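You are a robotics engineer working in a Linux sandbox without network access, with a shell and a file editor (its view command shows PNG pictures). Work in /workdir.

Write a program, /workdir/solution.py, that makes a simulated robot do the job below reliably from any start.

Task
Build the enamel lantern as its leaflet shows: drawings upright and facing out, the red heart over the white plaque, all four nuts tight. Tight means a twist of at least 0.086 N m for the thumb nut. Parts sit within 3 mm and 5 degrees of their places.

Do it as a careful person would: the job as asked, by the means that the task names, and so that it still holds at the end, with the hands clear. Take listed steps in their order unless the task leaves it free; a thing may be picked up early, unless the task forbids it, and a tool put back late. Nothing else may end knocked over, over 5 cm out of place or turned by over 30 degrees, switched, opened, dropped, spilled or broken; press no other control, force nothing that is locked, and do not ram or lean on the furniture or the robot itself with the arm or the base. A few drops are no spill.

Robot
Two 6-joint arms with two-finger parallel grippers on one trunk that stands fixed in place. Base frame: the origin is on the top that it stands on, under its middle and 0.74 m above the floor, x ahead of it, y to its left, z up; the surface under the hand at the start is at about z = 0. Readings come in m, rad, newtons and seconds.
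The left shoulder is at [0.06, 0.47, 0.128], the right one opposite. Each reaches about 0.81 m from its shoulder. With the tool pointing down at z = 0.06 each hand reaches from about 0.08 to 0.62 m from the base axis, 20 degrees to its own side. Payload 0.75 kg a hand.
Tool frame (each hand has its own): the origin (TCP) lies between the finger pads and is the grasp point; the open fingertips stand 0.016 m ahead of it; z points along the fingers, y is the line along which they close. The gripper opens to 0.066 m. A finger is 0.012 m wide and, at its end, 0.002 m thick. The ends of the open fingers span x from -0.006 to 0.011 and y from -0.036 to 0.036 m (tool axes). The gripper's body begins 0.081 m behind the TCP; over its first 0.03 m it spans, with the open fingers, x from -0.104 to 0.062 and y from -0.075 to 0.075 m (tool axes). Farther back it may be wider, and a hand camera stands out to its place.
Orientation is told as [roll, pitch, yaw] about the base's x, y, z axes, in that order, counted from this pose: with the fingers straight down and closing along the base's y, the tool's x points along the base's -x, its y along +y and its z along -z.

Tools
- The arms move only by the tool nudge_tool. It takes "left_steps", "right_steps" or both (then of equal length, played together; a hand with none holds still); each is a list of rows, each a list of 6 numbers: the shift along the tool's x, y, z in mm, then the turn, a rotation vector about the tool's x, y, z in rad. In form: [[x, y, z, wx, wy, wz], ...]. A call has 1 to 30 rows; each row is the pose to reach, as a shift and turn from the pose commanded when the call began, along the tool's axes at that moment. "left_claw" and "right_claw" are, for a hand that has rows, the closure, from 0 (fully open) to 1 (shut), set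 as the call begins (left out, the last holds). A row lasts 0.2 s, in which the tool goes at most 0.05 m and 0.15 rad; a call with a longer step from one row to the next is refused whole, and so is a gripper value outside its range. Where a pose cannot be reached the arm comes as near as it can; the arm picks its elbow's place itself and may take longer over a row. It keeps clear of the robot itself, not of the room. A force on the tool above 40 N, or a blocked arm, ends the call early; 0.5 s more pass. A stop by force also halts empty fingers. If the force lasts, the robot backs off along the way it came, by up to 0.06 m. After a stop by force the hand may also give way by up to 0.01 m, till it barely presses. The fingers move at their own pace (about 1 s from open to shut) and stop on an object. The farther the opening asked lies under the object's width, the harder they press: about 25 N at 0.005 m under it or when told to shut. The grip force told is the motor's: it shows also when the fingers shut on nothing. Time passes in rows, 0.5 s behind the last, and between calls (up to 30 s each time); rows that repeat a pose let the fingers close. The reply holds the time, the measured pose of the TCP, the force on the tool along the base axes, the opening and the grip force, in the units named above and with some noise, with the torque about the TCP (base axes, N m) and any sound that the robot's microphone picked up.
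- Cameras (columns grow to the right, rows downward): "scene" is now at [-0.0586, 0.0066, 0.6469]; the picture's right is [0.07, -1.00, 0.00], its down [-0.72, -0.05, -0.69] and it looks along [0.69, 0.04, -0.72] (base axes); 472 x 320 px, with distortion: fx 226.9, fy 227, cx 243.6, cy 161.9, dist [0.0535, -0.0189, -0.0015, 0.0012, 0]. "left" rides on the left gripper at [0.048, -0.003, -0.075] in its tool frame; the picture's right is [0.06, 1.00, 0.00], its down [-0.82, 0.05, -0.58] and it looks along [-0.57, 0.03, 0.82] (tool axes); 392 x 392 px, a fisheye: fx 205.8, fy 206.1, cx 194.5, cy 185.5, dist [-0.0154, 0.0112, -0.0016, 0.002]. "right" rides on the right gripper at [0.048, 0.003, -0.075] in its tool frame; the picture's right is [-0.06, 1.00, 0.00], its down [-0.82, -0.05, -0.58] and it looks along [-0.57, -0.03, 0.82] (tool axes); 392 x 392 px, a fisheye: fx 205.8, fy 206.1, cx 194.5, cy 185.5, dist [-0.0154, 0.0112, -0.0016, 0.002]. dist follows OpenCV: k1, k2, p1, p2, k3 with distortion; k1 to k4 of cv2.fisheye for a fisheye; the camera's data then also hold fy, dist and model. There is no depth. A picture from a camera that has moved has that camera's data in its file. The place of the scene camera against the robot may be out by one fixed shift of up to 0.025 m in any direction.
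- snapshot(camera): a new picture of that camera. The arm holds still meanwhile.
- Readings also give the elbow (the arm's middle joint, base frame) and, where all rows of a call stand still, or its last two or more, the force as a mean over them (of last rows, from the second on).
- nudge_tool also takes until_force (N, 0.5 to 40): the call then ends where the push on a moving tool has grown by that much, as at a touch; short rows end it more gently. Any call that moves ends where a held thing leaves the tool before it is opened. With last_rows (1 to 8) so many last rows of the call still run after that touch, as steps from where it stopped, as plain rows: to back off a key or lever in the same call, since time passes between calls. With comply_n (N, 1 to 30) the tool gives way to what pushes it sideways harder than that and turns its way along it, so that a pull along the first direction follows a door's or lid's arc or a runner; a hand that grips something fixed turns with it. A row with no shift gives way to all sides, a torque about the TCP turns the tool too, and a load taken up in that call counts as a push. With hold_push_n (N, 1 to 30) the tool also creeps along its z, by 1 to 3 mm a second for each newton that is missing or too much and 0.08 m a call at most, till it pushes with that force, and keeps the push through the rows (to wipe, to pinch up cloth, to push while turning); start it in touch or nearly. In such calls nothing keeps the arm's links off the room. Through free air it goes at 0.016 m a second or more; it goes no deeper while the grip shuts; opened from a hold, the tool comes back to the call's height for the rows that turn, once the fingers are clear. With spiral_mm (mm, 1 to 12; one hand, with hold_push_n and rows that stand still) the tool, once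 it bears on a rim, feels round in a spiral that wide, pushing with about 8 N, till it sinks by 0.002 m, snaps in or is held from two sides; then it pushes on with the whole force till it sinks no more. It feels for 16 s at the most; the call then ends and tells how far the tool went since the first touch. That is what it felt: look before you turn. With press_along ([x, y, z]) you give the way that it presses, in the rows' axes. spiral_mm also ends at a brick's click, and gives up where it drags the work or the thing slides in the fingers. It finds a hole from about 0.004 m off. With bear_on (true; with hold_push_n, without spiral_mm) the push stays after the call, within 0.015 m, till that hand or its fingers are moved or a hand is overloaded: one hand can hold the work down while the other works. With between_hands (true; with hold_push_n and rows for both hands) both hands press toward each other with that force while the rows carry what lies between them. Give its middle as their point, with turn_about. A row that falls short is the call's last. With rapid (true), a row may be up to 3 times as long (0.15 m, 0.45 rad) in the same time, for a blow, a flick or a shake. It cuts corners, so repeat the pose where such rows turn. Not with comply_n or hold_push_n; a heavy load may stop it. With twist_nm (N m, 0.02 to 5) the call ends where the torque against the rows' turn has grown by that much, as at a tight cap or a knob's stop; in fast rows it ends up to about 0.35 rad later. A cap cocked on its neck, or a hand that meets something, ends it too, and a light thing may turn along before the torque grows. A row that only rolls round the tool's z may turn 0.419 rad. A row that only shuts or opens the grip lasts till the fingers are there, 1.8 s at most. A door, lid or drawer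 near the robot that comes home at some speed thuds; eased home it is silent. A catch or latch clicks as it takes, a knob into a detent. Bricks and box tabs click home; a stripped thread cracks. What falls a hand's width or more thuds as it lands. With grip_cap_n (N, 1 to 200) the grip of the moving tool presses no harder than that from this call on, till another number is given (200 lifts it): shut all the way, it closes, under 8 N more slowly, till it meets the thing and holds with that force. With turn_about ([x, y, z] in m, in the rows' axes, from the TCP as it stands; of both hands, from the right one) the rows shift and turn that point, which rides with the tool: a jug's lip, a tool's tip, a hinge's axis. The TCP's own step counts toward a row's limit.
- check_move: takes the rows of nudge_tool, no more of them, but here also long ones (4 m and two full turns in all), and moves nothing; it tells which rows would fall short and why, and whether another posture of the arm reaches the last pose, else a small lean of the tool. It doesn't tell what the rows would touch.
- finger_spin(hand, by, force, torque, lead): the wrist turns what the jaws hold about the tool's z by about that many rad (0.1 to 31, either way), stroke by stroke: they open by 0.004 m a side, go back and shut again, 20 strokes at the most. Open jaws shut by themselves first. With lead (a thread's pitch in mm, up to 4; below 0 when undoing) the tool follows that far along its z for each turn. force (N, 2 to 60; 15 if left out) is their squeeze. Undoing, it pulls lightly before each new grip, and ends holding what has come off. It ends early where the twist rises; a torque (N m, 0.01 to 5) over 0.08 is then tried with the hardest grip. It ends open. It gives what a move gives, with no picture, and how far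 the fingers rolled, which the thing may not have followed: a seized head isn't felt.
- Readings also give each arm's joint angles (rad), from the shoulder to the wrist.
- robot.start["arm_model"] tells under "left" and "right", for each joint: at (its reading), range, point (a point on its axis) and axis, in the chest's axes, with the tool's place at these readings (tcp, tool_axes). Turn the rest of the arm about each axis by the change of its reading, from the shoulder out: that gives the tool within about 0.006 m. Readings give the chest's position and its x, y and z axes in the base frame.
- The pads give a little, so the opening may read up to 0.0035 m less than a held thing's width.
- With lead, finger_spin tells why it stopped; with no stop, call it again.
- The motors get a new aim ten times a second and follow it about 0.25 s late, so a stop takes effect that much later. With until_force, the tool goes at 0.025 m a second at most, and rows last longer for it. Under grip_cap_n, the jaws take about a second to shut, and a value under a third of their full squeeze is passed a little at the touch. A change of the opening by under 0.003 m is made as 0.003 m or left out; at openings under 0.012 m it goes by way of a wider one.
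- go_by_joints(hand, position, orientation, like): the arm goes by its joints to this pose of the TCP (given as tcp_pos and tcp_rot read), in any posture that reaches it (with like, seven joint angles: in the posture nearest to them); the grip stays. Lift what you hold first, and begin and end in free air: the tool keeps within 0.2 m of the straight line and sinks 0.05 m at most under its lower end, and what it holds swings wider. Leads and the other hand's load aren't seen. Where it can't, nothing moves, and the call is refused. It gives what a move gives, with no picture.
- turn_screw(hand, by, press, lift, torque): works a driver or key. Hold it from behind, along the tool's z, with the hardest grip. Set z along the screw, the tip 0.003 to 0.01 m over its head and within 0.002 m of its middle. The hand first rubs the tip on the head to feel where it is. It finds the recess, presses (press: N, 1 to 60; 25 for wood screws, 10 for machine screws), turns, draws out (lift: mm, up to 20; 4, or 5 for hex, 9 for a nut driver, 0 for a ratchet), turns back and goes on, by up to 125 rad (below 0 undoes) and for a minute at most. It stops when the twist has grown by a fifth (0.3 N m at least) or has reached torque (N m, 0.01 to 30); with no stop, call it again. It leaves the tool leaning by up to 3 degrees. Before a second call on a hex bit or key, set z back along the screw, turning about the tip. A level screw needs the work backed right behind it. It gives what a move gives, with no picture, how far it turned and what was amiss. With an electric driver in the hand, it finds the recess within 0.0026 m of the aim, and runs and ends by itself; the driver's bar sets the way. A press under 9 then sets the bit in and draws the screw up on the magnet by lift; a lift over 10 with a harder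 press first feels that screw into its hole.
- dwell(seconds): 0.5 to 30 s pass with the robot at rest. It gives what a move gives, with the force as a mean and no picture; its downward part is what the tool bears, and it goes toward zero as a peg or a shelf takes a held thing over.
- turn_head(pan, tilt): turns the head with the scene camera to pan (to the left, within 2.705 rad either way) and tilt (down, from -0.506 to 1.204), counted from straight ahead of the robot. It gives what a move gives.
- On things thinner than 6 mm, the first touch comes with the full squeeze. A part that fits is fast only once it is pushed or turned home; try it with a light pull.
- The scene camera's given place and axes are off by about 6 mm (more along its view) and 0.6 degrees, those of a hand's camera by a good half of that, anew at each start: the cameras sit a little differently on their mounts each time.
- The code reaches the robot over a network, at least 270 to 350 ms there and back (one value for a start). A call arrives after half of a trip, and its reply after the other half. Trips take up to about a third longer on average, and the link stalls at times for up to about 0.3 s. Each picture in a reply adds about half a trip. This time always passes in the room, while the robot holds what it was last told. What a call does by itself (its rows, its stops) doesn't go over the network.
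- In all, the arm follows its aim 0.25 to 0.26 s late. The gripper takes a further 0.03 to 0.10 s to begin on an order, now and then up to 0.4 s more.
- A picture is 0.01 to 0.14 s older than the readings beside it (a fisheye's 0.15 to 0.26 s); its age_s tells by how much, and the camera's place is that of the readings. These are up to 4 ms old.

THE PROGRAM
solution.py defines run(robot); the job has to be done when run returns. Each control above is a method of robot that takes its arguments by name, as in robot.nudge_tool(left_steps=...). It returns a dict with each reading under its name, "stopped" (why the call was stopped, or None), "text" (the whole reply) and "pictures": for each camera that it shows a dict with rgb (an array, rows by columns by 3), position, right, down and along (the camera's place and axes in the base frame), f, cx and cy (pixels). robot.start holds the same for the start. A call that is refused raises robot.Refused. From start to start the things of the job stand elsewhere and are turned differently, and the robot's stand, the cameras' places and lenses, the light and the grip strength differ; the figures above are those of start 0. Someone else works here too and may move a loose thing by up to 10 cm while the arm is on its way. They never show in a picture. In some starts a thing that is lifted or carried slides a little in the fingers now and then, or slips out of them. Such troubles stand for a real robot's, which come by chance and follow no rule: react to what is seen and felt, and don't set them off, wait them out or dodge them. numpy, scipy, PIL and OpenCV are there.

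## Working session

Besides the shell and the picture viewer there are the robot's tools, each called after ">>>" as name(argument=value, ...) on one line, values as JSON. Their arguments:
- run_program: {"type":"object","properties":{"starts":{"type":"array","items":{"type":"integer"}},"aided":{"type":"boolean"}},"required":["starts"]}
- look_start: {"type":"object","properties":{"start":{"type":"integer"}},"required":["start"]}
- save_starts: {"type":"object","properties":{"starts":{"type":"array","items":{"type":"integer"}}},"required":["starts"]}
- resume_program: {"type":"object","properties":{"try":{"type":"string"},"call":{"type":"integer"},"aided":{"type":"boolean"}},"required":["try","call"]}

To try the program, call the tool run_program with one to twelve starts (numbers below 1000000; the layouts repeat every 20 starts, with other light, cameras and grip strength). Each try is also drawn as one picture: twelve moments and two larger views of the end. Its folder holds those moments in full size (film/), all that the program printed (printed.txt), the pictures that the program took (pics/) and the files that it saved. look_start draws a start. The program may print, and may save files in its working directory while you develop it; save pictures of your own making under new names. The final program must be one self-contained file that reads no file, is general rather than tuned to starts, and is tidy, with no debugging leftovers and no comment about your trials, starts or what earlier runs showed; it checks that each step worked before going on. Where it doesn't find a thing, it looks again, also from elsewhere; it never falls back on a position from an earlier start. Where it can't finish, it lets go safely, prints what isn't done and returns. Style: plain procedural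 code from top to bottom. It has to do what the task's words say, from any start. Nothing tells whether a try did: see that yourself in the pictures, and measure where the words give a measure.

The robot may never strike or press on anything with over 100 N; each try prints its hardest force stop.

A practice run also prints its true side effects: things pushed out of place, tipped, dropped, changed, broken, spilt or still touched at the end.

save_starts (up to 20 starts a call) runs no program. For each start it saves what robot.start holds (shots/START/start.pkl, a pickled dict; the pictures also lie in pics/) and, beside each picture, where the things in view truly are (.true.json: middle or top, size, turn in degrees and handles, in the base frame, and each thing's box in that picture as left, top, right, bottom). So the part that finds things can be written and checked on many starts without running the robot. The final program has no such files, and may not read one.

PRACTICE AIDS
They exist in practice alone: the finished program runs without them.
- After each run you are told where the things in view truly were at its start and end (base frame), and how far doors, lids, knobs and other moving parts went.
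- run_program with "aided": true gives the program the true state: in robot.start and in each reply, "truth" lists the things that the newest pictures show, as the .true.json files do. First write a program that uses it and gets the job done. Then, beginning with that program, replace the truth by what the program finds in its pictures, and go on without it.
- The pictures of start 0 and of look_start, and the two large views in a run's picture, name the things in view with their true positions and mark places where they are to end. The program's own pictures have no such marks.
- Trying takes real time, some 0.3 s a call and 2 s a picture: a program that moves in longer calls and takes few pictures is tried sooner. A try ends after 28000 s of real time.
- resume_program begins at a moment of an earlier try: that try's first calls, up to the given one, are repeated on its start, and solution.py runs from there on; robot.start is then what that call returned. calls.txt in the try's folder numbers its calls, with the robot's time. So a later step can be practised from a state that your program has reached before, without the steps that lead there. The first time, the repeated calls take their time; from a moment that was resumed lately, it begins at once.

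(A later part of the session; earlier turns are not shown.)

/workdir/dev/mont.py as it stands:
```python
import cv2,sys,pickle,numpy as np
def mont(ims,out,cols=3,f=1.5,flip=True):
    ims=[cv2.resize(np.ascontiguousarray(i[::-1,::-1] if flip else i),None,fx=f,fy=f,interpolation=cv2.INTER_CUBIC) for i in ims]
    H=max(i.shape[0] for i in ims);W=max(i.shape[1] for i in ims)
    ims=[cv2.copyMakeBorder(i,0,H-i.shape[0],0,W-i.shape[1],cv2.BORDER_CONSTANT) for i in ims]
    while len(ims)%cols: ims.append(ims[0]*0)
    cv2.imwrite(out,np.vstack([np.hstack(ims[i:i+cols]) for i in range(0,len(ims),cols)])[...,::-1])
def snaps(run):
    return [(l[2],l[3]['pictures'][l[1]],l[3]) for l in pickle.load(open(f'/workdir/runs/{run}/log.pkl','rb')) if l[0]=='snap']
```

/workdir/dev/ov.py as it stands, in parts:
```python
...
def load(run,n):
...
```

View /workdir/tmp/a.png

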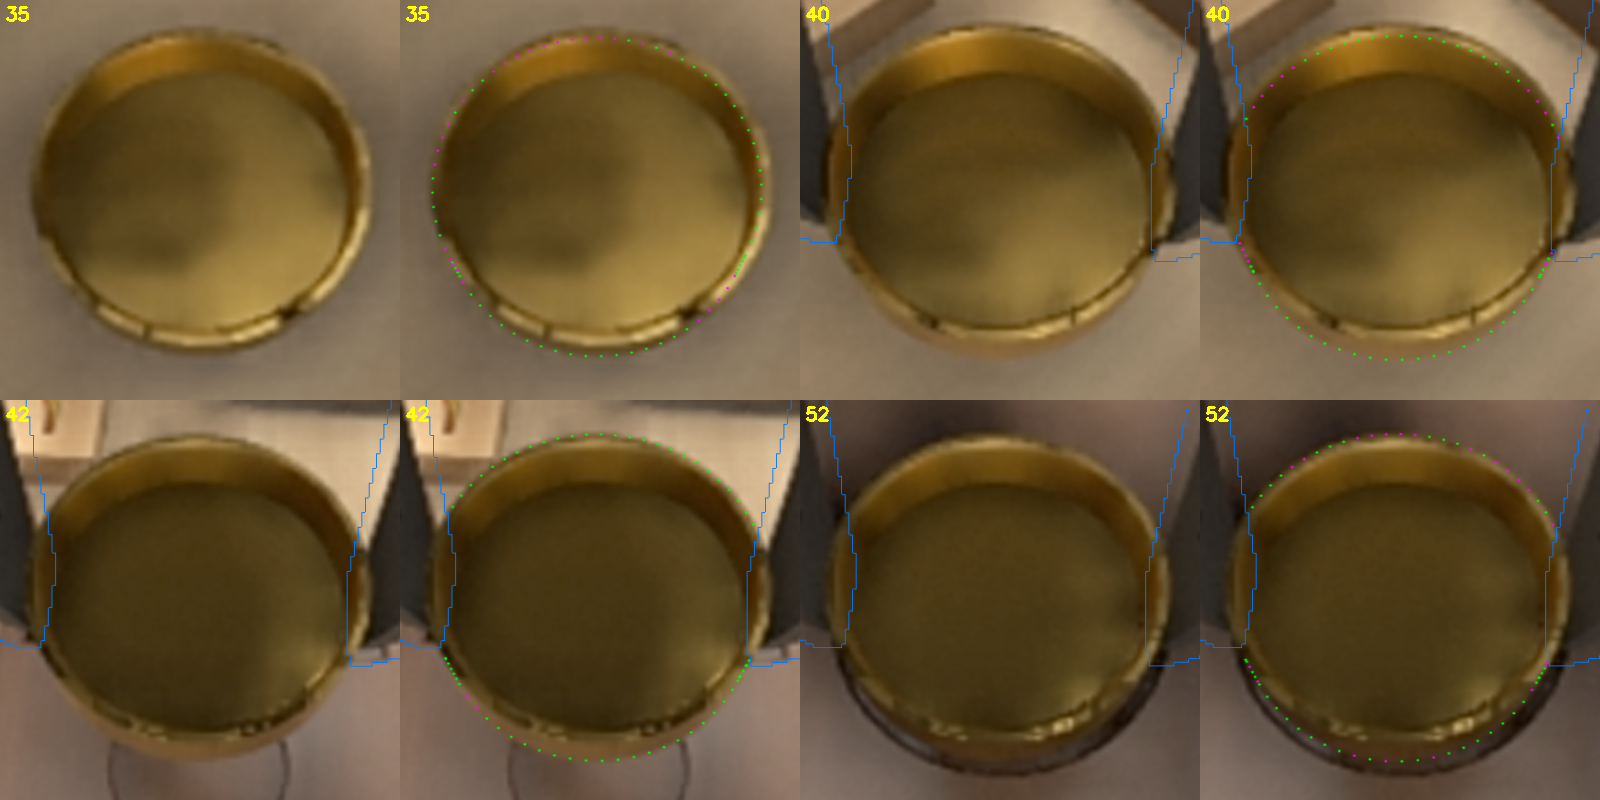

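```bash
cd /workdir; python - <<'EOF'
import json,glob
d=json.load(open(glob.glob('shots/0/*/*scene*.true.json')[0] if glob.glob('shots/0/*/*scene*.true.json') else glob.glob('shots/0/*scene*.true.json')[0]))
seen=set()
for t in (d if isinstance(d,list) else d.get('things',d)):
    if t['name'] not in seen: seen.add(t['name']); print({k:v for k,v in t.items() if k not in('box',)})
EOF
for s in 0 1 3 5 7 10 11 16 17 18 19; do echo "== $s"; awk '/CHECKPOINT cup/{p=1} /CHECKPOINT post/{p=0} p' runs/032_start$s/log.txt | grep -E "seen" | sed -E 's/ +/ /g; s/\(\[[^)]*\)//g' | cut -c1-130 | awk 'NR<=2 || /light/' | head -4; done
```

```text
{'name': 'lantern base', 'centre': [0.33, 0.01, 0.057], 'size': [0.116, 0.116, 0.102], 'yaw': -90.0, 'tilt': 0, 'foot_top_z': [0.006, 0.109]}
{'name': 'candle cup', 'centre': [0.35, 0.135, 0.011], 'size': [0.043, 0.043, 0.01], 'yaw': 90.0, 'tilt': 0, 'foot_top_z': [0.006, 0.016]}
{'name': 'tea light', 'centre': [0.355, 0.215, 0.015], 'size': [0.038, 0.038, 0.018], 'yaw': 90.0, 'tilt': 0, 'foot_top_z': [0.006, 0.024]}
{'name': 'grooved post', 'centre': [0.44, 0.125, 0.058], 'size': [0.018, 0.018, 0.075], 'yaw': -90.0, 'tilt': 0, 'foot_top_z': [0.02, 0.095]}
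{'name': 'red heart panel', 'centre': [0.449, -0.23, 0.045], 'size': [0.07, 0.002, 0.069], 'yaw': -90.0, 'tilt': 3, 'foot_top_z': [0.01, 0.079]}
{'name': 'yellow star panel', 'centre': [0.383, -0.13, 0.045], 'size': [0.07, 0.002, 0.069], 'yaw': -90.0, 'tilt': 3, 'foot_top_z': [0.01, 0.079]}
{'name': 'green leaf panel', 'centre': [0.383, -0.23, 0.045], 'size': [0.07, 0.002, 0.069], 'yaw': -90.0, 'tilt': 3, 'foot_top_z': [0.01, 0.079]}
{'name': 'blue flower panel', 'centre': [0.449, -0.13, 0.045], 'size': [0.07, 0.002, 0.069], 'yaw': -90.0, 'tilt': 3, 'foot_top_z': [0.01, 0.079]}
{'name': 'top frame', 'centre': [0.28, -0.175, 0.019], 'size': [0.11, 0.11, 0.008], 'yaw': -90.0, 'tilt': 0, 'foot_top_z': [0.015, 0.023]}
{'name': 'copper dome', 'centre': [0.35, 0.3, 0.024], 'size': [0.066, 0.066, 0.036], 'yaw': 90.0, 'tilt': 0, 'foot_top_z': [0.006, 0.042]}
{'name': 'thumb nut', 'centre': [0.265, 0.125, 0.014], 'size': [0.02, 0.02, 0.016], 'yaw': 90.0, 'tilt': 0, 'foot_top_z': [0.006, 0.023]}
== 0
[53 125s] seen NOT IN -2.0172374696255417 [ 0.5 -0.2 1.5 12.4 2.7 -0. ] base[-0.2 3.6 -1. ] cup[-0.7 3.4 2. ]
[71 164s] seen NOT IN -2.0736666775243235 [ 0.4 0.2 1.4 6.1 1.5 -1. ] base[-0.1 3.8 -1. ] cup[-0.7 3. 2. ]
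[305 697s] seen -4.430134207293025 [-0.2 0.1 4.6 13.4 6. 0.9] base[-0.1 3.2 -0.9] light[-0.3 3.3 2.2]
== 1
[94 228s] seen -4.128161322436881 [-0.4 0.7 -0.6 -6.7 7.2 -1.6] base[-3.5 2.9 -0.8] cup[-2.9 2.6 0.1]
[116 280s] seen -6.343241477437013 [-0.9 1.1 2.7 -3.3 9.4 1.5] base[-3.5 3.1 -0.8] light[-3.4 2.2 1.4]
== 3
[54 126s] seen NOT IN -2.1695268256227282 [ 0.5 -0.4 1.3 9.6 2. 1.2] base[-1. 3.9 -0.9] cup[-1.5 3.5 1.9]
[64 146s] seen NOT IN -2.1566109976960925 [-0.8 0.8 1.3 11.8 2.4 2.6] base[-1. 3.9 -0.9] cup[-1.8 3.7 1.9]
[323 724s] seen -6.7209567379943325 [ 0.2 0.9 2.3 12.9 2.9 0.8] base[-1.2 2.8 -0.9] light[-1. 2.7 0.9]
== 5
[47 112s] seen -2.35995859325415 [ 0.6 -0.3 1.1 11.1 4.8 2.2] base[-5.2 4.3 -0.6] cup[-5.7 4. 2.1]
[72 169s] seen -5.051773010092228 [ 0.2 1.1 3.9 12.7 4.5 1.7] base[-5. 3.8 -0.6] light[-4.8 2.9 0.9]
== 7
[87 218s] seen -3.7939149045531226 [ 0.5 0.2 -0.3 -5.8 4.6 2.9] base[ 1.1 1.4 -0.9] cup[ 0.6 1.6 -0.7]
[111 274s] seen -6.753225657620286 [ 1.1 0.6 2.2 10.6 2.7 -2.5] base[ 1.1 1.8 -0.9] light[1.2 1.4 0.9]
== 10
[57 135s] seen NOT IN -1.0381178274865812 [-0.9 0.3 2.5 6.2 5. 2.6] base[-1.3 -2.1 -0.7] cup[-1.1 -1.8 1.2]
[69 160s] seen -2.9062782482948 [ 0.1 1.7 0.6 36.6 1.4 -1.7] base[-1.1 -2. -0.7] cup[-1. -0.4 0.4]
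[102 241s] seen -5.386454964080373 [-0. -0.4 3.6 10.2 1.3 0.1] base[-2.1 -0.9 -0.7] light[-2.1 -1.3 1.4]
== 11
[83 209s] seen -4.0155324468157465 [ 0.6 0.8 -0.5 0.9 6.7 5.1] base[ 8.3 4.9 -0.9] cup[8.9 4.8 0.1]
[116 288s] seen -7.45952794719074 [-0.6 1. 1.5 11.9 14.3 5.6] base[ 9.7 5. -0.9] light[9. 4. 1.2]
== 16
[52 122s] seen NOT IN -1.2555757388657451 [ 0.5 -0.3 2.2 -5.1 6. -0.9] base[-2.6 1.6 -0.7] cup[-3.1 2.3 2.1]
[66 152s] seen NOT IN -1.3592707775281943 [ 1. 0.2 2.1 4.1 5.8 -1.2] base[-2.5 1.5 -0.7] cup[-2.5 1.7 2.9]
[309 694s] seen -5.5327817537925945 [-0.3 1. 3.5 19.1 7.5 5. ] base[-2.6 1. -0.7] light[-3. 0.9 1.3]
== 17
[103 250s] seen -3.2832226946250374 [-0.6 -0.3 0.2 -3.8 2.8 -1.8] base[-0.3 -2.7 -0.7] cup[ 0.1 -3. -0. ]
[145 362s] seen -4.858162482149632 [ 0.4 0.8 4.1 -6.9 11.9 1.5] base[ 0. -2.4 -0.7] light[ 0.4 -2.6 0.9]
== 18
[50 120s] seen -2.249596090824244 [ 0.7 0.4 1.3 14.5 0.6 4.8] base[ 6.3 2.7 -1.1] cup[6.1 2.1 0.7]
[82 193s] seen -7.266247011255625 [-1.1 1.1 1.7 21.7 7.9 -3.1] base[ 6.4 2.5 -1.1] light[6.3 2.5 1.2]
== 19
[88 226s] seen -4.184539141258614 [-0.1 -0.4 -0.7 -9.3 7.6 3.9] base[-2.9 -4.4 -0.7] cup[-2. -3.8 -0.9]
[127 319s] seen -4.912633979843116 [-0.5 1.2 4.1 0.8 6.2 -0.4] base[-2.4 -4.5 -0.7] light[-1.9 -5.4 0.9]
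```

```bash
cd /workdir; cat > dev/seg.sh <<'EOF'
#!/bin/bash
# seg.sh RUN from to regex width   (from/to: call numbers)
awk -v a=$2 -v b=$3 '{n=substr($1,2)+0} /^\[/{p=(n>=a&&n<=b)} p' /workdir/runs/$1/log.txt | grep -E "${4:-.}" | sed -E 's/ +/ /g; s/\[ /[/g; s/; the commanded pose is now the measured one//' | cut -c1-${5:-150}
EOF
chmod +x dev/seg.sh; for s in 0 3 5 6 10 17 19; do echo "== $s"; grep -E "FAIL|!!|CHECK" runs/032_start$s/log.txt | grep -v "frame would" | sed -E 's/ +/ /g; s/CHECKPOINT //; s/ [0-9]+s\]/]/' | cut -c1-100 | uniq -f1 | tr '\n' ' '; echo; done
```

```text
== 0
[31] cup0 [102] FAIL the cup would not enter its seat [275] light1 [277] FAIL the light is not where it was [310] post2 [342] post3 [380] post4 [413] post5 [448] yellow6 [495] red7 [534] blue8 [547] !! nudge_tool stopped in row 11 (right hand): the force on the tool passed its limit at 40 N ( [550] FAIL the blue is not where it was [643] FAIL no hand can take the blue to its seat [753] FAIL the blue is not where it was [780] end 
== 3
[32] cup0 [101] FAIL the cup would not enter its seat [290] light1 [294] FAIL the light is not where it was [328] post2 [365] post3 [400] post4 [430] post5 [454] yellow6 [533] red7 [592] blue8 [635] green9 [713] frame10 [886] end 
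== 5
[30] cup0 [52] light1 [77] post2 [109] post3 [142] post4 [169] post5 [203] yellow6 [245] red7 [253] !! nudge_tool stopped in row 10 (right hand): the force on the tool passed its limit at 40 N ( [254] !! nudge_tool stopped in row 11 (right hand): the force on the tool passed its limit at 40 N ( [255] !! nudge_tool stopped in row 14 (right hand): the force on the tool passed its limit at 40 N ( [275] FAIL the red would not enter its seat [390] blue8 [435] green9 [471] frame10 [546] FAIL the frame is not where it was [588] end 
== 6
[46] cup0 [70] FAIL the cup is not where it was [77] FAIL no hand can take the cup to its seat [108] end 
== 10
[30] cup0 [74] light1 [76] FAIL the light is not where it was [107] post2 [137] post3 [171] post4 [199] post5 [234] yellow6 [273] red7 [315] blue8 [355] green9 [388] frame10 [574] end 
== 17
[44] cup0 [85] FAIL the cup would not enter its seat [109] FAIL the grip on the cup is not right [126] light1 [150] post2 [187] post3 [219] post4 [254] post5 [286] yellow6 [335] red7 [372] blue8 [411] green9 [447] frame10 [591] nut11 [594] FAIL the right hand cannot reach [0.3 0.1 0.1] [618] end 
== 19
[47] cup0 [93] light1 [98] FAIL the light is not where it was [132] post2 [164] post3 [193] post4 [227] post5 [256] yellow6 [308] red7 [343] blue8 [388] green9 [444] frame10 [623] end 
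```

```bash
cd /workdir; dev/seg.sh 032_start5 246 258 . 230; echo; dev/seg.sh 032_start0 535 552 . 230; python - <<'EOF'
import re
for s in (0,3,10,19):
    t=open(f'/workdir/runs/032_start{s}/log.txt').read().split('\n')
    i=[k for k,l in enumerate(t) if 'light is not where' in l][0]
    print(s,[re.sub(' +',' ',l)[:110] for l in t[i-4:i+1] if 'wall' not in l], [re.sub(' +',' ',l)[:110] for l in t[i:] if 'plan' in l][0])
EOF
```

```text
[248 576s] travel r 33 at [337.6 -229.8 119.4] miss [0.3 0.2 1.5] dq [-6. -8. 4.6 11.8 -10.2 -6.2] F [2.5 2.1 1.6] op 66.0
[249 576s] pic right red=0.75
[251 584s] travel r 25 at [349.1 -233.1 97.8] miss [-0.7 0.5 4. ] dq [-4.1 -8.5 -1.4 13. 8.8 -9.8] F [-1.5 -2.5 6.5] op 17.5
[252 588s] glide r 8 at [364.3 -230. 95.6] miss [14.5 4.3 23.7] dq [-10.9 -39.8 -26.5 9.5 -13.5 -9.3] F [1.2 -1.8 21.6] op 18.0
[253 590s] !! nudge_tool stopped in row 10 (right hand): the force on the tool passed its limit at 40 N (the readings are from after the stop) []
[253 590s] settle r 11 at [361.4 -230.1 96.2] miss [11.8 4. 24.3] dq [-7.9 -41.2 -29.8 2.3 3.8 5.7] F [-0.9 -1. 4.7] op 17.5
[254 593s] !! nudge_tool stopped in row 11 (right hand): the force on the tool passed its limit at 40 N (the readings are from after the stop) []
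[254 593s] settle r 11 at [362.6 -229.6 96.1] miss [13.1 4.6 24.3] dq [-5.4 -38.9 -33.2 -4.3 0.2 10.3] F [-1.6 -1.5 4.1] op 17.5
[255 597s] !! nudge_tool stopped in row 14 (right hand): the force on the tool passed its limit at 40 N (the readings are from after the stop) []
[255 597s] settle r 11 at [364.8 -229.1 95.7] miss [15.2 5.3 24. ] dq [-4.6 -37.9 -32. -4.5 -13.9 12.5] F [-1.8 -1.3 4. ] op 17.5
[257 603s] glide r 12 at [357.8 -232.5 124.4] miss [-6.4 -3.5 -17.3] dq [12. 27.6 15.6 -29.7 7.2 26.5] F [0.7 0.9 0.3] op 0.0
[258 607s] travel r 14 at [185.7 8.2 193.4] miss [-2.1 1.5 -12.6] dq [12.7 28.4 -7.5 -22.2 13.5 6.5] F [1. 3.4 0.3] op 0.0

[536 1233s] travel r 17 at [434.4 -125.7 118.8] miss [0. 0.7 1.1] dq [-3.2 -1.1 -2.4 10.7 0. -4.4] F [2.7 2.3 0.5] op 65.9
[537 1233s] pic right blue=0.75
[539 1241s] travel r 23 at [444.7 -128.1 91.8] miss [-1.8 1.2 -1.9] dq [2. 2.9 2.2 6.4 -0.1 -6.2] F [2.3 1.2 0.7] op 18.3
[540 1244s] glide r 6 at [446.4 -129. 73.2] miss [-0. -0.2 1.2] dq [-0.2 -2.1 -0.8 -0.7 2.6 4.7] F [-0.4 0.1 0.5] op 18.3
[542 1250s] glide r 12 at [447.4 -128.5 116.2] miss [0.6 0.5 -2.2] dq [1. 5.9 -2.6 -2.7 -1.3 -1.5] F [4.5 3.1 -0.8] op 0.6
[543 1254s] travel r 15 at [120. -2.6 107.3] miss [-0.2 0.5 3.4] dq [8.6 -6.7 -0.7 -29.1 -1.2 21.9] F [-0.7 1.6 1. ] op 0.6
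[544 1254s] pic right blue=0.40
[545 1258s] glide r 6 at [119.1 -0.7 90.1] miss [-0.8 2.2 14.1] dq [2.9 -24. -11.6 -3.9 14.8 -5.1] F [-1.8 -4.6 15.9] op 0.7
[546 1262s] settle r 11 at [118.9 1.1 89.6] miss [-1.1 4. 13.6] dq [3. -22.2 -8.9 0.8 0. -2.9] F [-3. -7.6 23. ] op 0.7
[547 1265s] !! nudge_tool stopped in row 11 (right hand): the force on the tool passed its limit at 40 N (the readings are from after the stop) []
[547 1265s] glide r 14 at [119.5 3.1 88.7] miss [-0.4 5.9 27. ] dq [3.9 -47.9 -13.7 -7.2 6.3 5.2] F [-0.6 -2.4 6.1] op 0.8
[549 1270s] glide r 7 at [118.9 0.8 99.5] miss [3.3 -3.1 -15.1] dq [-10.2 23.7 12.7 10.5 -8.5 -1.3] F [-0.2 -1.7 0.8] op 12.7
[550 1270s] FAIL the blue is not where it was
[550 1270s] pic right blue=0.17
[552 1274s] glide l 1 at [310.3 470.5 270.7] miss [0.5 0. -0.6] dq [-11.4 -7.4 9.2 14.1 -14.3 -5.1] F [1.5 -0.1 -1.3] op 65.5
0 ['[275 624s] CHECKPOINT light1', '[275 624s] plan light left [ 357. 218.9 31.7 0. 0. -785.4]', '[276 631s] travel l 16 at [358.3 216.3 82.8] miss [ 1.2 -2.6 6.1] dq [ 0.8 -10.5 -7.3 5.3 1.6 4.3] F [ 1.3 -1.', '[277 631s] FAIL the light is not where it was'] [283 643s] plan light left [ 337.8 153.7 31.8 0. 0. -785.4]
3 ['[290 643s] plan light left [ 310.8 171.8 31.9 0. 0. -1047.2]', '[291 649s] travel l 15 at [310.6 170.4 81.2] miss [-0.2 -1.4 4.2] dq [ -0.6 -10.8 0.1 7.3 -2. -1.6] F [ 0.2 -1', '[292 649s] pic left light=0.92', '[293 652s] glide l 5 at [308.1 170.5 55.1] miss [-1.7 -0.5 -0.6] dq [ 2.4 2.1 -0.7 4. 4.3 1.3] F [-2. 1.7 -1.2', '[294 652s] FAIL the light is not where it was'] [300 664s] plan light left [ 317.4 243.7 32. 0. 0. -785.4]
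10 ['[74 170s] CHECKPOINT light1', '[74 170s] plan light left [ 256.6 162.3 31.6 0. 0. -1047.2]', '[75 177s] travel l 17 at [258.5 161.8 81.5] miss [ 1.9 -0.6 4.9] dq [ -3.9 -14.4 1.3 0.8 -6.1 3.2] F [ 2.2 -3.', '[76 177s] FAIL the light is not where it was'] [82 190s] plan light left [ 166. 123.1 31.9 0. 0. -1309. ]
19 ['[94 244s] travel r 19 at [ 309. -471.8 259.9] miss [-0.8 -1.7 0.1] dq [-23.3 -8.4 7.5 21.1 -7. -27.3] F [3.1 0', '[95 248s] travel l 15 at [362.8 166.8 81.4] miss [ 0.8 -1.4 4.6] dq [-3.7 -8.8 -2.7 12.2 -1.5 -3.7] F [ 1.3 -0', '[96 248s] pic left light=0.90', '[97 251s] glide l 5 at [359.1 166.4 56.4] miss [-1.2 -0.8 0.6] dq [ 3.4 -0.6 -1.7 0.3 4.5 -2.2] F [-1.1 2.1 -1', '[98 251s] FAIL the light is not where it was'] [104 264s] plan light left [ 332.5 236. 31.8 -58.9 -142.2 -783.9]
```

```bash
cd /workdir; dev/seg.sh 032_start0 495 535 "travel|glide|dip|line_up|seen|home|placed|down|DONE" 175; python dev/ov.py 032_start5 249 2.5
```

```text
[495 1131s] glide r 3 at [329. -22.9 140.1] miss [-0.8 1.1 0.1] dq [0.2 1.5 -4. 6. 0.5 -5. ] F [0. 0.5 -3.7] op 12.6
[495 1131s] DONE base[1.6 3.3 -0.7]([0.33, 0.013, 0.057], [0.006, 0.109], -90.0, 0) yellow[1.7 3.4 0.3]([0.33, -0.028, 0.059], [0.024, 0.093], 1.0, 0)
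[496 1135s] travel r 11 at [433.9 -228.4 118.8] miss [-0.9 -1.8 0.9] dq [-8.9 -8.1 8.3 16.2 -3.9 -11.6] F [-1.7 -1.3 -2. ] op 65.9
[499 1143s] travel r 23 at [448. -227.9 92. ] miss [-0.1 1.4 -1.7] dq [0.1 7.6 -4.3 7.2 3.8 -12.6] F [1.3 1.6 -1.2] op 17.9
[500 1146s] glide r 7 at [446.3 -228.5 68. ] miss [-1.7 0.6 -3.7] dq [3.8 7.7 0.3 -3.5 2. 11. ] F [-2.3 -1.2 -0.5] op 17.9
[504 1159s] glide r 12 at [448.8 -230.7 116.1] miss [0.3 -1.2 -1. ] dq [-1.4 0.1 2.6 -2.9 -2.9 -5.5] F [0.6 0. -0.9] op 0.6
[505 1164s] travel r 13 at [294.2 12.6 186.5] miss [3.7 -0.4 3.3] dq [-1.3 -0.5 -10. -15.5 3.2 9.8] F [2.2 3.5 1.1] op 0.6
[507 1172s] travel l 28 at [193.8 74.1 119.6] miss [-0.6 3.2 -1.9] dq [3.4 -0.8 7.2 4.3 7.7 -5.8] F [-0.4 -2.8 0.1] op 65.5
[510 1176s] glide r 2 at [289.6 12.2 166.8] miss [-0.7 -1.6 -1.7] dq [1.6 -3.4 9.7 -5.4 -3.4 7. ] F [0. -0.5 -0.4] op 0.6
[512 1176s] line_up red [0.8 2. -8.8 5.8 -0.6 3.3] sd [0.2 0.3 0.3 4.3 2.7 2.4]
[515 1182s] line_up red [0.2 1. 0.8 4. -2.2 -0.9] sd [0.2 0.3 0.3 4.3 2.5 2.2]
[518 1187s] line_up red [2.2 1. 2.1 2.9 -2.9 0.3] sd [0.2 0.3 0.2 4.3 2.3 2.1]
[521 1192s] line_up red [-0.1 0.2 1.1 5. 1.1 -3.1] sd [0.2 0.3 0.2 4.3 2.1 2. ]
[522 1197s] dip r 5 at [291. 14.5 148.2] miss [0.2 0. 0.7] dq [0.1 -0.2 -2.1 -1.3 1.8 1.2] F [-2.7 -4.5 -1.5] op 0.6
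[522 1197s] dipped -6.192749625612476
[524 1197s] seen -6.176594872478514 [0.1 -0.6 63.8 -19.1 6.6 2.9] base[1.5 3.5 -0.7]([0.33, 0.013, 0.057], [0.006, 0.109], -90.0, 0) red[1.7 2.8 2.1]([0.289, 0.013, 0.121], [0
[526 1206s] travel l 28 at [309.8 469.8 262.6] miss [-0.2 -0.1 2.8] dq [-12.8 -17.7 6. 16.6 -14.7 -12.1] F [0.6 -0.6 -2.2] op 65.5
[527 1209s] glide r 8 at [290.9 15.1 124.1] miss [0.5 1.2 -0. ] dq [0.8 5.1 -8.5 -2.6 4.8 4.9] F [0.6 0.7 -1.4] op 0.6
[527 1209s] down [0.4 1.1 39.8 -2.3 0.5 -2. ]
[528 1212s] glide r 8 at [290.2 13.9 100.5] miss [-0.2 -0.1 1.4] dq [-0.3 -4.4 3.5 2.6 -3.6 -3.3] F [-0.8 -1.9 -0.9] op 0.6
[528 1212s] down [-0.1 0.3 16.2 4.8 -1.5 1. ]
[529 1214s] glide r 3 at [290. 14. 92.9] miss [-0.4 0. 0.6] dq [0.9 -2.6 3. -0.1 -3.4 4.5] F [-0.3 -1.8 -0.4] op 0.6
[529 1214s] down [-0.4 0.2 8.6 2.3 -0. -4. ]
[530 1218s] glide r 8 at [290.5 15.4 85.7] miss [0. 1.4 3.4] dq [0.1 -2.8 -5.5 3.4 2.9 -0.7] F [-0.3 -0.2 1. ] op 0.6
[530 1218s] home [0. 1.8 1.4 6.5 0. 0.2]
[532 1223s] glide r 7 at [291.5 16. 109. ] miss [0.5 0.2 -1.7] dq [-0.8 2.9 1.3 1. -4.3 -2.5] F [0.2 1. -1.7] op 12.5
[533 1223s] placed [-0. 0.1 0.8 1. 11.4 1. ] 0.7656293594979476
[534 1225s] glide r 3 at [290.7 14.7 139.3] miss [-0.9 -1.2 -0.7] dq [0.2 -4.3 9.3 1.3 -4.9 -3.6] F [0. 0.2 -2.9] op 12.5
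[534 1225s] DONE base[1.5 3.6 -0.7]([0.33, 0.013, 0.057], [0.006, 0.109], -90.0, 0) red[1.9 2.5 0.3]([0.289, 0.014, 0.059], [0.024, 0.093], -90.0, 0)
```

View /workdir/tmp/a.png

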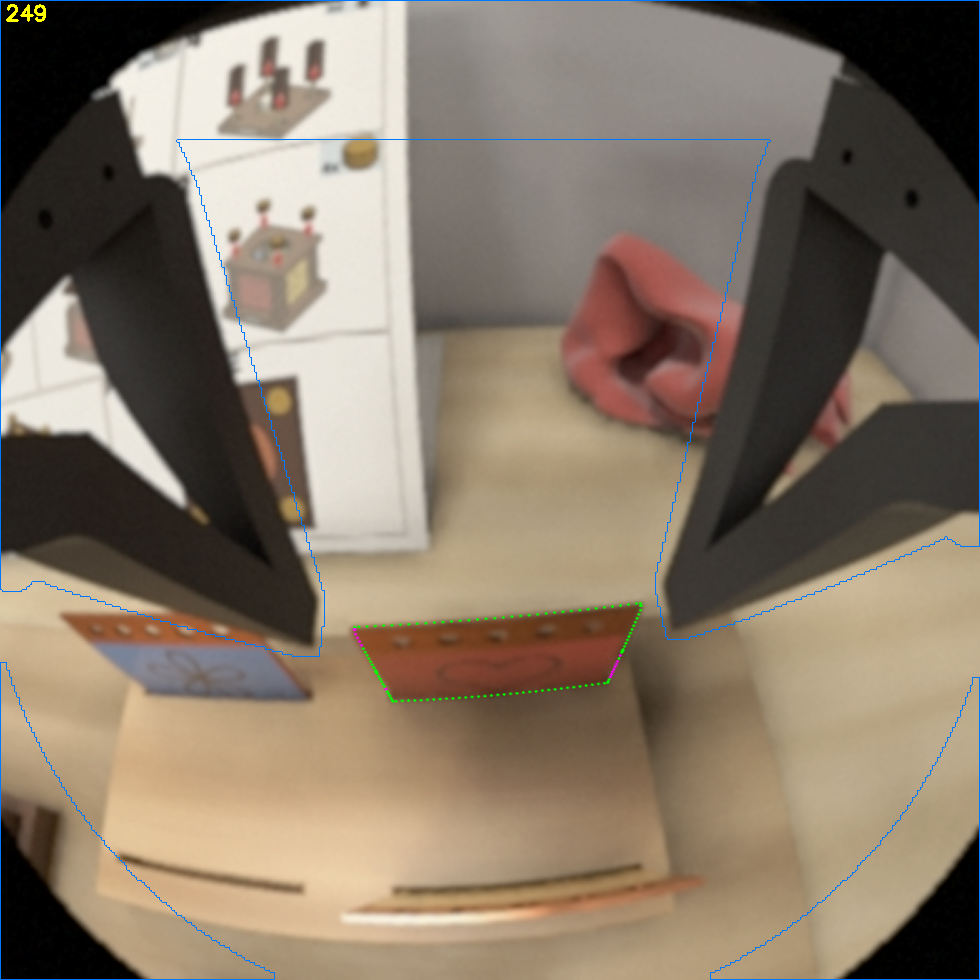

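```bash
cd /workdir; cat > dev/stat.py <<'EOF'
import sys,re,glob,collections
for run in sorted(sum([glob.glob('/workdir/runs/'+p) for p in sys.argv[1:]],[]),key=lambda r:int(r.split('start')[1])):
    out=[];cur=None
    for l in open(run+'/log.txt'):
        m=re.search(r'CHECKPOINT ([a-z]+)',l)
        if m: cur=[m.group(1)[:2],0,0,'']; out.append(cur)
        elif cur:
            if 'line_up' in l: cur[1]+=1
            if 'NOT IN' in l: cur[3]+='n'
            if 'FAIL' in l: cur[3]+='F'
            if 'passed its limit' in l: cur[3]+='!'
            if 'left the tool' in l: cur[3]+='L'
            if '] home' in l: cur[2]+=1
            if 'plan pass' in l: cur[3]+='p'
            if '] stroke' in l: cur[2]+=1
    print(run.split('/')[-1][4:],' '.join('%s%d%s%s'%(a,b,'h%d'%c if c>1 else '',d[:8]) for a,b,c,d in out[:-1]), re.search(r'^\[.*?\]',l).group(0) if l.startswith('[') else '')
EOF
python dev/stat.py '032_*'; for s in 0 1 3 5 7 10 11 16 17 18 19; do echo -n "$s: "; grep -E "\] dip r" runs/032_start$s/log.txt | grep -oE "op [0-9.]+" | sort | uniq -c | tr -s ' \n' ' '; echo; done; dev/seg.sh 032_start6 46 77 "plan|travel|glide|pic|FAIL" 130; dev/seg.sh 032_start5 528 560 "plan|travel|glide|pic|FAIL" 130
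```

```text
start0 cu61nnnnnFnn li5F po5 po8 po5 po5 ye6 re4 bl0p!FFFFFF [780 1908s]
start1 cu7p li2 po3 po3 po4 po4 ye3 re2 bl7 gr6 fr6FFFFFLFF [562 1220s]
start3 cu68nnnnnFnn li4F po7 po5 po5 po2 ye13nn re8n bl5 gr15n fr0FFFFFFF [886 1868s]
start5 cu2 li4 po4 po6 po3 po6 ye4 re4h2!!!FFF bl6 gr3 fr0FFFFFFF [588 1339s]
start6 cu0pFFFFFFF [108 375s]
start7 cu4p li3 po10n po2 po2 po5 ye3 re4 bl10n gr3 fr7FFFFFFF [641 1358s]
start10 cu10n li3F po4 po6 po3 po7 ye3 re5 bl4 gr2 fr0FFFFFFF [574 1254s]
start11 cu2h2p li3 po8 po5 po2 po2 ye2 re11 bl6 gr2 fr3FFFFFFF [629 1388s]
start16 cu72nnnnnFnn li2 po5 po4 po7 po4 ye15n re5 bl14nn gr3 fr0FFFFFFF [873 1847s]
start17 cu4h2pFF li3 po7 po5 po5 po5 ye5n re3 bl4 gr3 fr13FFF nu0FFFFFFF [618 1405s]
start18 cu4 li7 po6 po6 po5 po4 ye3 re5 bl9n gr6 fr0FFFFFFF [582 1283s]
start19 cu3p li5F po4 po3 po6 po4 ye8 re3 bl6 gr7h2 fr0FFFFFFF [623 1395s]
0:  2 op 0.6 
1:  4 op 0.7 1 op 42.9 
3:  6 op 0.5 2 op 0.7 
5:  4 op 0.5 
7:  5 op 0.4 1 op 42.8 
10:  4 op 0.7 
11:  4 op 0.3 1 op 42.2 
16:  7 op 0.4 
17:  5 op 0.4 1 op 24.6 1 op 42.1 
18:  5 op 0.7 
19:  4 op 0.4 1 op 42.5 
[46 109s] glide r 6 at [277.4 -54.3 138.7] miss [-0.1 0.1 -1.3] dq [-1. 4.4 -2.5 2.7 3. -2.3] F [-0.1 -1.2 -2.9] op 51.1
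[46 109s] plan pass cup left [120. -0. 1.]
[47 121s] travel r 20 at [308.8 -471.3 261.7] miss [-1.3 -1. 1.7] dq [-24. -8.5 1.5 23.8 0.1 -30.4] F [3.3 0.2 2. ] op 51.1
[48 126s] travel l 17 at [374.5 72.5 74.2] miss [0.4 -1. 1.9] dq [-0.7 -1.1 -4.5 3.4 1.2 3.2] F [1.3 -0.1 -0.2] op 65.7
[49 126s] pic left cup=0.64
[50 128s] glide l 5 at [374.4 73.2 50.5] miss [1.2 1. 2.8] dq [-2.8 -6. 0.9 -0.6 1.2 -5.3] F [0. -0.2 0.9] op 58.6
[51 128s] pic left cup=0.61
[52 132s] glide l 8 at [374.5 72.6 23.8] miss [1. 0.4 -1.3] dq [-2.2 2.7 -0.2 0.2 -2.5 -5.4] F [-1.2 0.3 0.1] op 58.6
[55 143s] glide l 12 at [374. 71.6 65.8] miss [0. 0.1 -4.4] dq [-0.2 10.6 -3.2 0. 1.5 0.4] F [-2.4 2.5 -1.8] op 42.9
[56 143s] pic left cup=0.51
[57 147s] travel l 11 at [120.5 -1.1 59.6] miss [0.5 1. -2.5] dq [0.7 5. 0.7 -5.1 1.7 5.3] F [-0.4 0.6 -1.3] op 42.9
[58 147s] pic left cup=0.47
[59 150s] glide l 5 at [121.5 -1.2 34.4] miss [1.6 0.8 0.1] dq [-0.4 -6.5 10.8 -7.9 -11.5 1.7] F [-1.2 1. -0.7] op 42.9
[61 157s] glide l 8 at [121.2 -2.1 19.3] miss [1.2 -0.1 -0.8] dq [-2.1 2.5 -1.3 -1.3 -0.4 -3. ] F [0.2 0.5 -0.8] op 42.9
[63 162s] glide l 7 at [120.8 -2.7 42.9] miss [-0.5 0.6 -1.5] dq [-0. 0.1 5.2 2.5 -4.8 -1.7] F [-0.9 3.3 -0.9] op 54.9
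[64 162s] pic left cup=0.63
[65 164s] glide l 8 at [120.3 -3.2 140.7] miss [-0.6 -0.5 0.7] dq [0.7 3.8 -8.4 1.9 8.3 -0.1] F [0.2 -1.5 -3.3] op 54.9
[65 164s] plan cup right [121.6 1.4 19.7 0.1 -1.5 1307.5]
[67 175s] travel l 26 at [306. 466.3 268.1] miss [-3.7 -3.7 8. ] dq [-9.9 -27.9 -3.5 30.4 3.3 -15.5] F [3.4 -0.9 2. ] op 54.9
[69 182s] travel r 26 at [123.1 0.6 63.1] miss [1.5 -0.8 -1.6] dq [0.4 4.2 -1.4 -9.3 3.6 1.1] F [-0.4 -2.7 -0.8] op 66.0
[70 182s] FAIL the cup is not where it was
[70 182s] pic right cup=0.03
[72 186s] glide l 1 at [302.3 462. 275. ] miss [-2.8 -4.7 2.6] dq [-5.2 -14.1 3.8 29.9 1.6 -7.1] F [1.6 0.1 -2.2] op 64.9
[74 191s] glide r 5 at [125.2 1.7 103.1] miss [1.6 0.5 -0.7] dq [-0.2 2.2 -1.4 -7.5 -2.1 1.8] F [0.7 2. -0.3] op 66.0
[76 198s] travel r 26 at [308.5 -471.5 261.3] miss [-1.7 -1.2 1.2] dq [-25.2 -11.8 5.7 24.3 -4.1 -24.6] F [3.6 1.5 1.7] op 66.0
[77 198s] FAIL no hand can take the cup to its seat
[77 198s] pic scene base=0.74 frame=0.76 dome=0.75 light=0.93 cup=0.58 red=0.84 blue=0.91 green=0.90 yellow=0.82 post1=0.89 post2=
[528 1196s] glide l 1 at [307.6 460.4 288.1] miss [-0.6 -3. -0.1] dq [-0.5 0.3 -0. 16.2 2.8 -1.2] F [0.7 0. -1. ] op 66.0
[529 1198s] glide r 1 at [181.3 9.4 140.3] miss [-0.4 -1.5 -0.5] dq [0.3 -0.3 2.4 -0.3 5.2 -0.6] F [-2. -6. -2.6] op 24.5
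[530 1203s] travel r 16 at [143.9 -176.8 68.8] miss [0.7 0.3 2. ] dq [-3.2 -9.9 4.2 1.5 -7.2 5.3] F [-0.4 0.1 -0.6] op 24.5
[531 1203s] pic right frame=0.62
[532 1206s] glide r 6 at [144.6 -176.9 38.8] miss [1.5 0.3 0. ] dq [-2.2 1. -1.3 -4.6 -1.4 3. ] F [0.4 1.4 -0.3] op 24.5
[534 1213s] glide r 7 at [143.5 -176.4 27. ] miss [0.5 0.7 2.2] dq [-1.2 -3.1 -5.4 1.1 8.2 -0.4] F [-0.1 -0.6 3. ] op 24.5
[536 1218s] glide r 7 at [143.8 -175.4 53.3] miss [0.3 0.7 1.4] dq [0.6 -2.2 -2.7 -1.5 2.5 0.3] F [1. 0.7 -0.1] op 36.5
[538 1222s] glide r 5 at [142.8 -176. 92.5] miss [-0.7 -0.8 -0.8] dq [0.2 -3. 6.4 1.9 -5.4 -6.6] F [0.5 -1. -0.3] op 46.5
[540 1229s] travel r 23 at [307.9 -466.8 260.9] miss [-2.2 3.1 0.5] dq [-5. -4.4 0.9 22.4 6.6 -7.4] F [0.7 -0.1 -2.6] op 46.5
[541 1229s] plan frame right [142.8 -179. 26. 0. 0. 1592.7]
[541 1229s] pic scene base=0.74 post1=0.55 post2=0.58 post3=0.87 post4=0.61 frame=0.82 dome=0.77 nut1=0.91 nut2=0.89 nut3=0.88 nut
[543 1238s] travel r 23 at [141.7 -178.3 70.2] miss [-1.1 0.8 -0.8] dq [3.5 5.9 -4. 1. 3.4 0.7] F [0.7 0.6 -1.4] op 65.5
[544 1238s] pic right frame=0.48
[545 1241s] glide r 5 at [143.9 -178.5 49.2] miss [0.8 -0.2 1.2] dq [-4.5 -3.7 -0.2 3.8 1.6 2.3] F [-0.8 0.5 -0.5] op 40.5
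[546 1241s] FAIL the frame is not where it was
[546 1241s] pic right frame=0.43
[548 1246s] glide l 1 at [309.5 458.4 296.3] miss [1.4 -3.1 0.7] dq [-0.4 5.3 -6.7 16.2 1.5 -0.8] F [2.4 -1.2 2.1] op 66.0
[550 1250s] glide r 5 at [144.2 -178. 90.1] miss [-0.4 0.1 0.3] dq [0.6 -2.1 1.2 1.1 -1.8 5.8] F [0.8 0.8 0.1] op 50.5
[552 1256s] travel r 23 at [307.8 -466.8 260.1] miss [-2.4 3.2 -0.3] dq [-3.5 -8. 6.4 20.8 0.5 -7.6] F [-0.3 0.1 -3.8] op 50.5
[553 1256s] plan frame right [142.9 -178.9 26. 0. 0. 1591.6]
[553 1256s] pic scene base=0.73 post1=0.57 post2=0.59 post3=0.84 post4=0.63 frame=0.82 dome=0.78 nut1=0.92 nut2=0.89 nut3=0.88 nut
[555 1265s] travel r 23 at [143.2 -179. 69.3] miss [0.2 -0. -1.7] dq [-0.8 4.6 1. -0.2 -3.2 5.7] F [0.6 0.9 -0.5] op 65.5
[556 1265s] pic right frame=0.48
[557 1268s] glide r 4 at [142.5 -177.8 48.9] miss [-0.7 0.6 0.8] dq [1.6 -1.5 -1.3 2.1 1.2 1.1] F [-0.1 1.4 -0.7] op 40.5
[558 1268s] FAIL the frame is not where it was
[558 1268s] pic right frame=0.41
[560 1273s] glide l 1 at [307.8 456.3 301.5] miss [-1.1 -2.8 -1. ] dq [-1.3 -2.6 5.8 16.3 -0.9 -1.4] F [-0.4 -0.5 -3.2] op 66.0
```

```bash
cd /workdir; for s in 1 3 5 7 10 11 16 17 18 19; do echo -n "$s: "; awk '/CHECKPOINT frame/{p=1} p' runs/032_start$s/log.txt | grep "pic right" | head -3 | sed -E 's/.*pic right//' | tr '\n' ' '; echo; done; python dev/ov.py 032_start5 473,544,546 1.4
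```

```text
1:  frame=0.66  frame=0.64  frame=0.52 
3:  frame=0.60  frame=0.60  frame=0.72 
5:  frame=0.49  frame=0.45  frame=0.63 
7:  frame=0.59  frame=0.56  frame=0.65 
10:  frame=0.58  frame=0.59  frame=0.68 
11:  frame=0.65  frame=0.63  frame=0.68 
16:  frame=0.56  frame=0.55  frame=0.64 
17:  frame=0.61  frame=0.65  frame=0.67 
18:  frame=0.61  frame=0.60  frame=0.63 
19:  frame=0.63  frame=0.58  frame=0.52 
```

View /workdir/tmp/a.png

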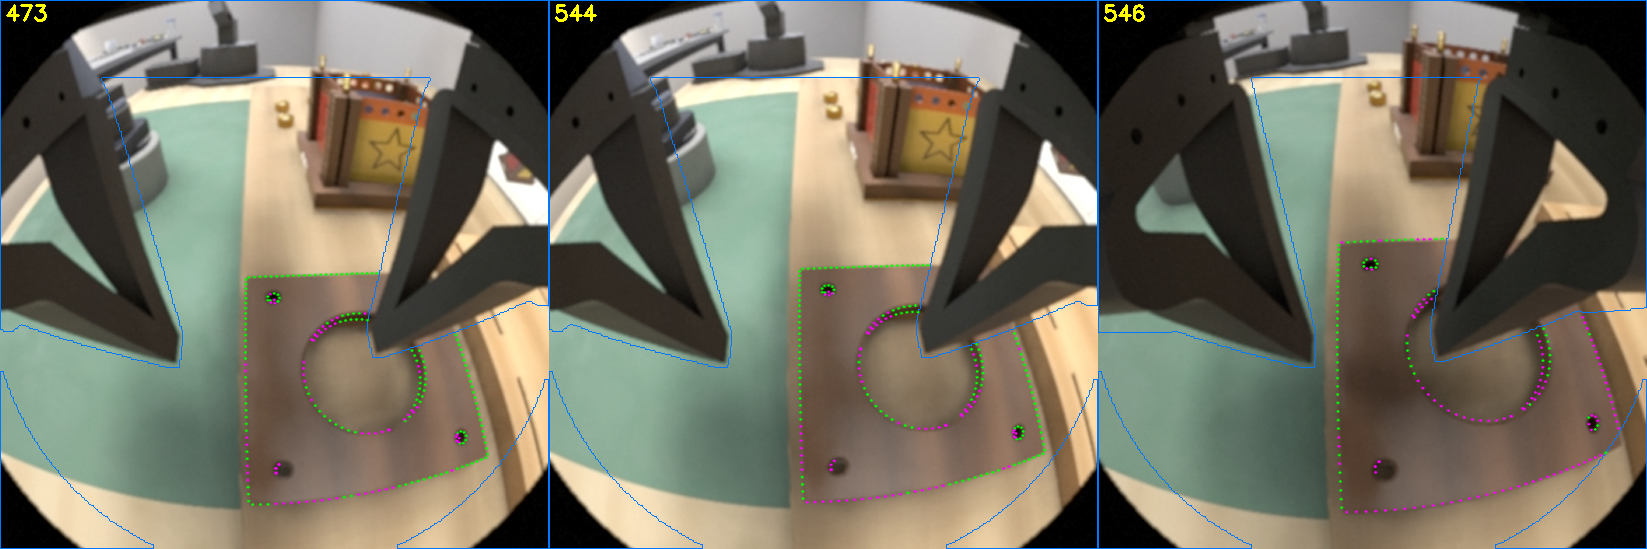

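```bash
cd /workdir; for s in 3 7 16 17 18; do awk '/CHECKPOINT post/{p=1} /CHECKPOINT frame/{p=0} p' runs/032_start$s/log.txt | grep -E "line_up|NOT IN" | grep -B1 "NOT IN" | grep -v '^--' | sed -E 's/ +/ /g; s/\[ /[/g; s/\(\[[^)]*\)//g; s/ sd .*//; s/(\.[0-9])[0-9]+/\1/g; s/ [0-9]+s\]/]/' | paste - - | cut -c1-200; done; dev/seg.sh 032_start5 258 275 "pic" 130 | head -6; dev/seg.sh 032_start17 447 595 "line_up|seen|home|placed|FAIL|DONE|plan|down" 190 | sed -E 's/ sd .*//' | cut -c1-200 | tail -22
```

```text
[482] line_up yellow [-0.3 0. -0.7 -1.4 0.6 -0.3]	[485] seen NOT IN -1.0 [1.3 1.2 68.9 -2.8 -40.1 0.2] base[-0.8 1.4 -0.8] yellow[0.2 1.1 2.1]
[500] line_up yellow [-0. 0.5 0.3 1.9 -1. -2.5]	[503] seen NOT IN -3.1 [-0. -1. 66.8 -14.3 9.8 5.9] base[-0.7 1.4 -0.8] yellow[-1.2 1. 1. ]
[567] line_up red [-0.6 -0.3 -0.9 -2.2 3.2 3.1]	[570] seen NOT IN 1.2 [1.6 1.6 71.2 -1. 2. -5.9] base[-1.3 2. -0.8] red[-1.5 1. 1.4]
[670] line_up green [-0.2 0. 1.1 1. 1.5 -1.3]	[673] seen NOT IN 0.5 [1.2 0.6 70.5 -26.7 -3.5 0.5] base[-1.3 2.4 -0.8] green[-1. 1.1 2.7]
[140] line_up post 4 [0.2 -0.3 2.2 -3.3 -2.4 1.7]	[142] seen NOT IN -3.2 [-0.7 0.2 86.7 8.6 7.5 -1.5] base[1.2 2.2 -1. ] post4[0.7 1.6 0.7]
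[354] line_up blue [-0.6 0.6 0.5 -2.4 0.4 -2.3]	[357] seen NOT IN 1.3 [1.7 1.1 71.3 -1.4 -4.9 3.9] base[1.7 3.7 -1.1] blue[1.8 3.5 2.3]
[479] line_up yellow [-0.4 0.9 1.8 4. -3.5 -0.8]	[482] seen NOT IN 0.5 [0.8 0. 70.5 -6.6 3.6 2.1] base[-3.2 1.9 -0.8] yellow[-3.4 2.3 0.7]
[598] line_up blue [-0.6 -0.3 -1.2 -0.6 1.4 0.2]	[601] seen NOT IN 1.4 [2.5 1.2 71.4 -4.3 -7.1 -1.9] base[-3.1 2. -0.7] blue[-2.3 1.7 1.7]
[619] line_up blue [0. 0.6 1.9 7.5 -2.1 1. ]	[622] seen NOT IN -2.9 [-0.6 -1.1 67.1 -12.4 3.9 1.6] base[-2.5 3.3 -0.7] blue[-2.8 1.7 2.4]
[310] line_up yellow [-0.1 -0.4 1.2 -1. 1.9 1.3]	[313] seen NOT IN -0.4 [0.7 1.9 69.5 8.4 25.2 -4.6] base[-0.1 -2.3 -0.8] yellow[-0.8 -2.2 0.7]
[328] line_up blue [-0.5 0.3 -1.1 -2.6 -1.1 2.7]	[331] seen NOT IN -3.4 [0.6 1.1 66.5 -7.7 3.2 -0.3] base[5.5 2.6 -1.1] blue[5.6 2.8 2.4]
[261 617s] pic left base=0.71 post1=0.64 post2=0.65 post3=0.49 post4=0.79 red=0.23
[262 617s] pic right base=0.69 post1=0.51 post2=0.44 post3=0.46 post4=0.47 red=0.07
[264 620s] pic left base=0.71 post1=0.63 post2=0.62 post3=0.49 post4=0.79 red=0.17
[265 620s] pic right base=0.69 post1=0.59 post2=0.50 post3=0.46 post4=0.45 red=0.02
[267 624s] pic left base=0.70 post1=0.63 post2=0.64 post3=0.48 post4=0.80 red=0.25
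[268 624s] pic right base=0.69 post1=0.63 post2=0.40 post3=0.50 post4=0.48 red=0.04
[467 1108s] line_up frame [0.5 -0.8 -1.4 -3. 0.6 -0. ]
[473 1118s] line_up frame [-0.8 -0.2 -13.8 -3.6 -2.4 0.8]
[479 1129s] line_up frame [-0.5 -1.3 -10.9 -1.7 4.5 2.6]
[482 1136s] FAIL the frame would not enter its seat
[493 1158s] line_up frame [0.1 0.3 -11.9 0.5 1.6 -2.9]
[499 1168s] line_up frame [-0.3 0.9 -10.7 0.9 -1.7 2.5]
[505 1178s] line_up frame [0.3 0.8 -10. 1.9 1.2 -0.2]
[511 1188s] line_up frame [0.7 1.4 -12. 4.8 -4. -0.6]
[517 1197s] line_up frame [0.1 0.4 -10. -1.5 -0.8 -0. ]
[520 1205s] FAIL the frame would not enter its seat
[535 1232s] line_up frame [0.2 0.8 -11.3 0.8 0.2 0.7]
[544 1246s] FAIL the frame would not enter its seat
[558 1281s] plan frame right [236.3 -224. 26. 0. 0. 1565.8]
[576 1319s] line_up frame [-1.3 -0.2 -10.2 3.5 1.4 -1.8]
[582 1329s] line_up frame [-0.6 -0.5 -12.7 -3.8 6.2 0.5]
[584 1333s] line_up frame [-0.4 -0.1 -1.8 -1.3 1.5 0.6]
[586 1337s] seen -5.955275068599663 [0.1 0.7 9. -4.9 5.3 15.4] base[-1.1 -2.4 -0.9]([0.279, -0.034, 0.057], [0.006, 0.109], -110.0, 0) frame[0. -1.7 2.2]([0.278, -0.034, 0.107], [0.101, 0.11
[587 1341s] home [0.9 0.2 -0.5 5.6 0.4 -0.2]
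[590 1346s] placed [0.4 1.1 0. -0. -0.4 2. ] 0.7008151889587781
[591 1348s] DONE base[-0.9 -3. -0.9]([0.279, -0.034, 0.057], [0.006, 0.109], -110.0, 0) frame[0.5 -2.1 0.1]([0.278, -0.034, 0.098], [0.094, 0.102], -111.0, 0)
[591 1348s] plan nut 3 right [267.1 74.3 24.8 -0. -0. -1570.8]
[594 1359s] FAIL the right hand cannot reach [0.3 0.1 0.1]
```

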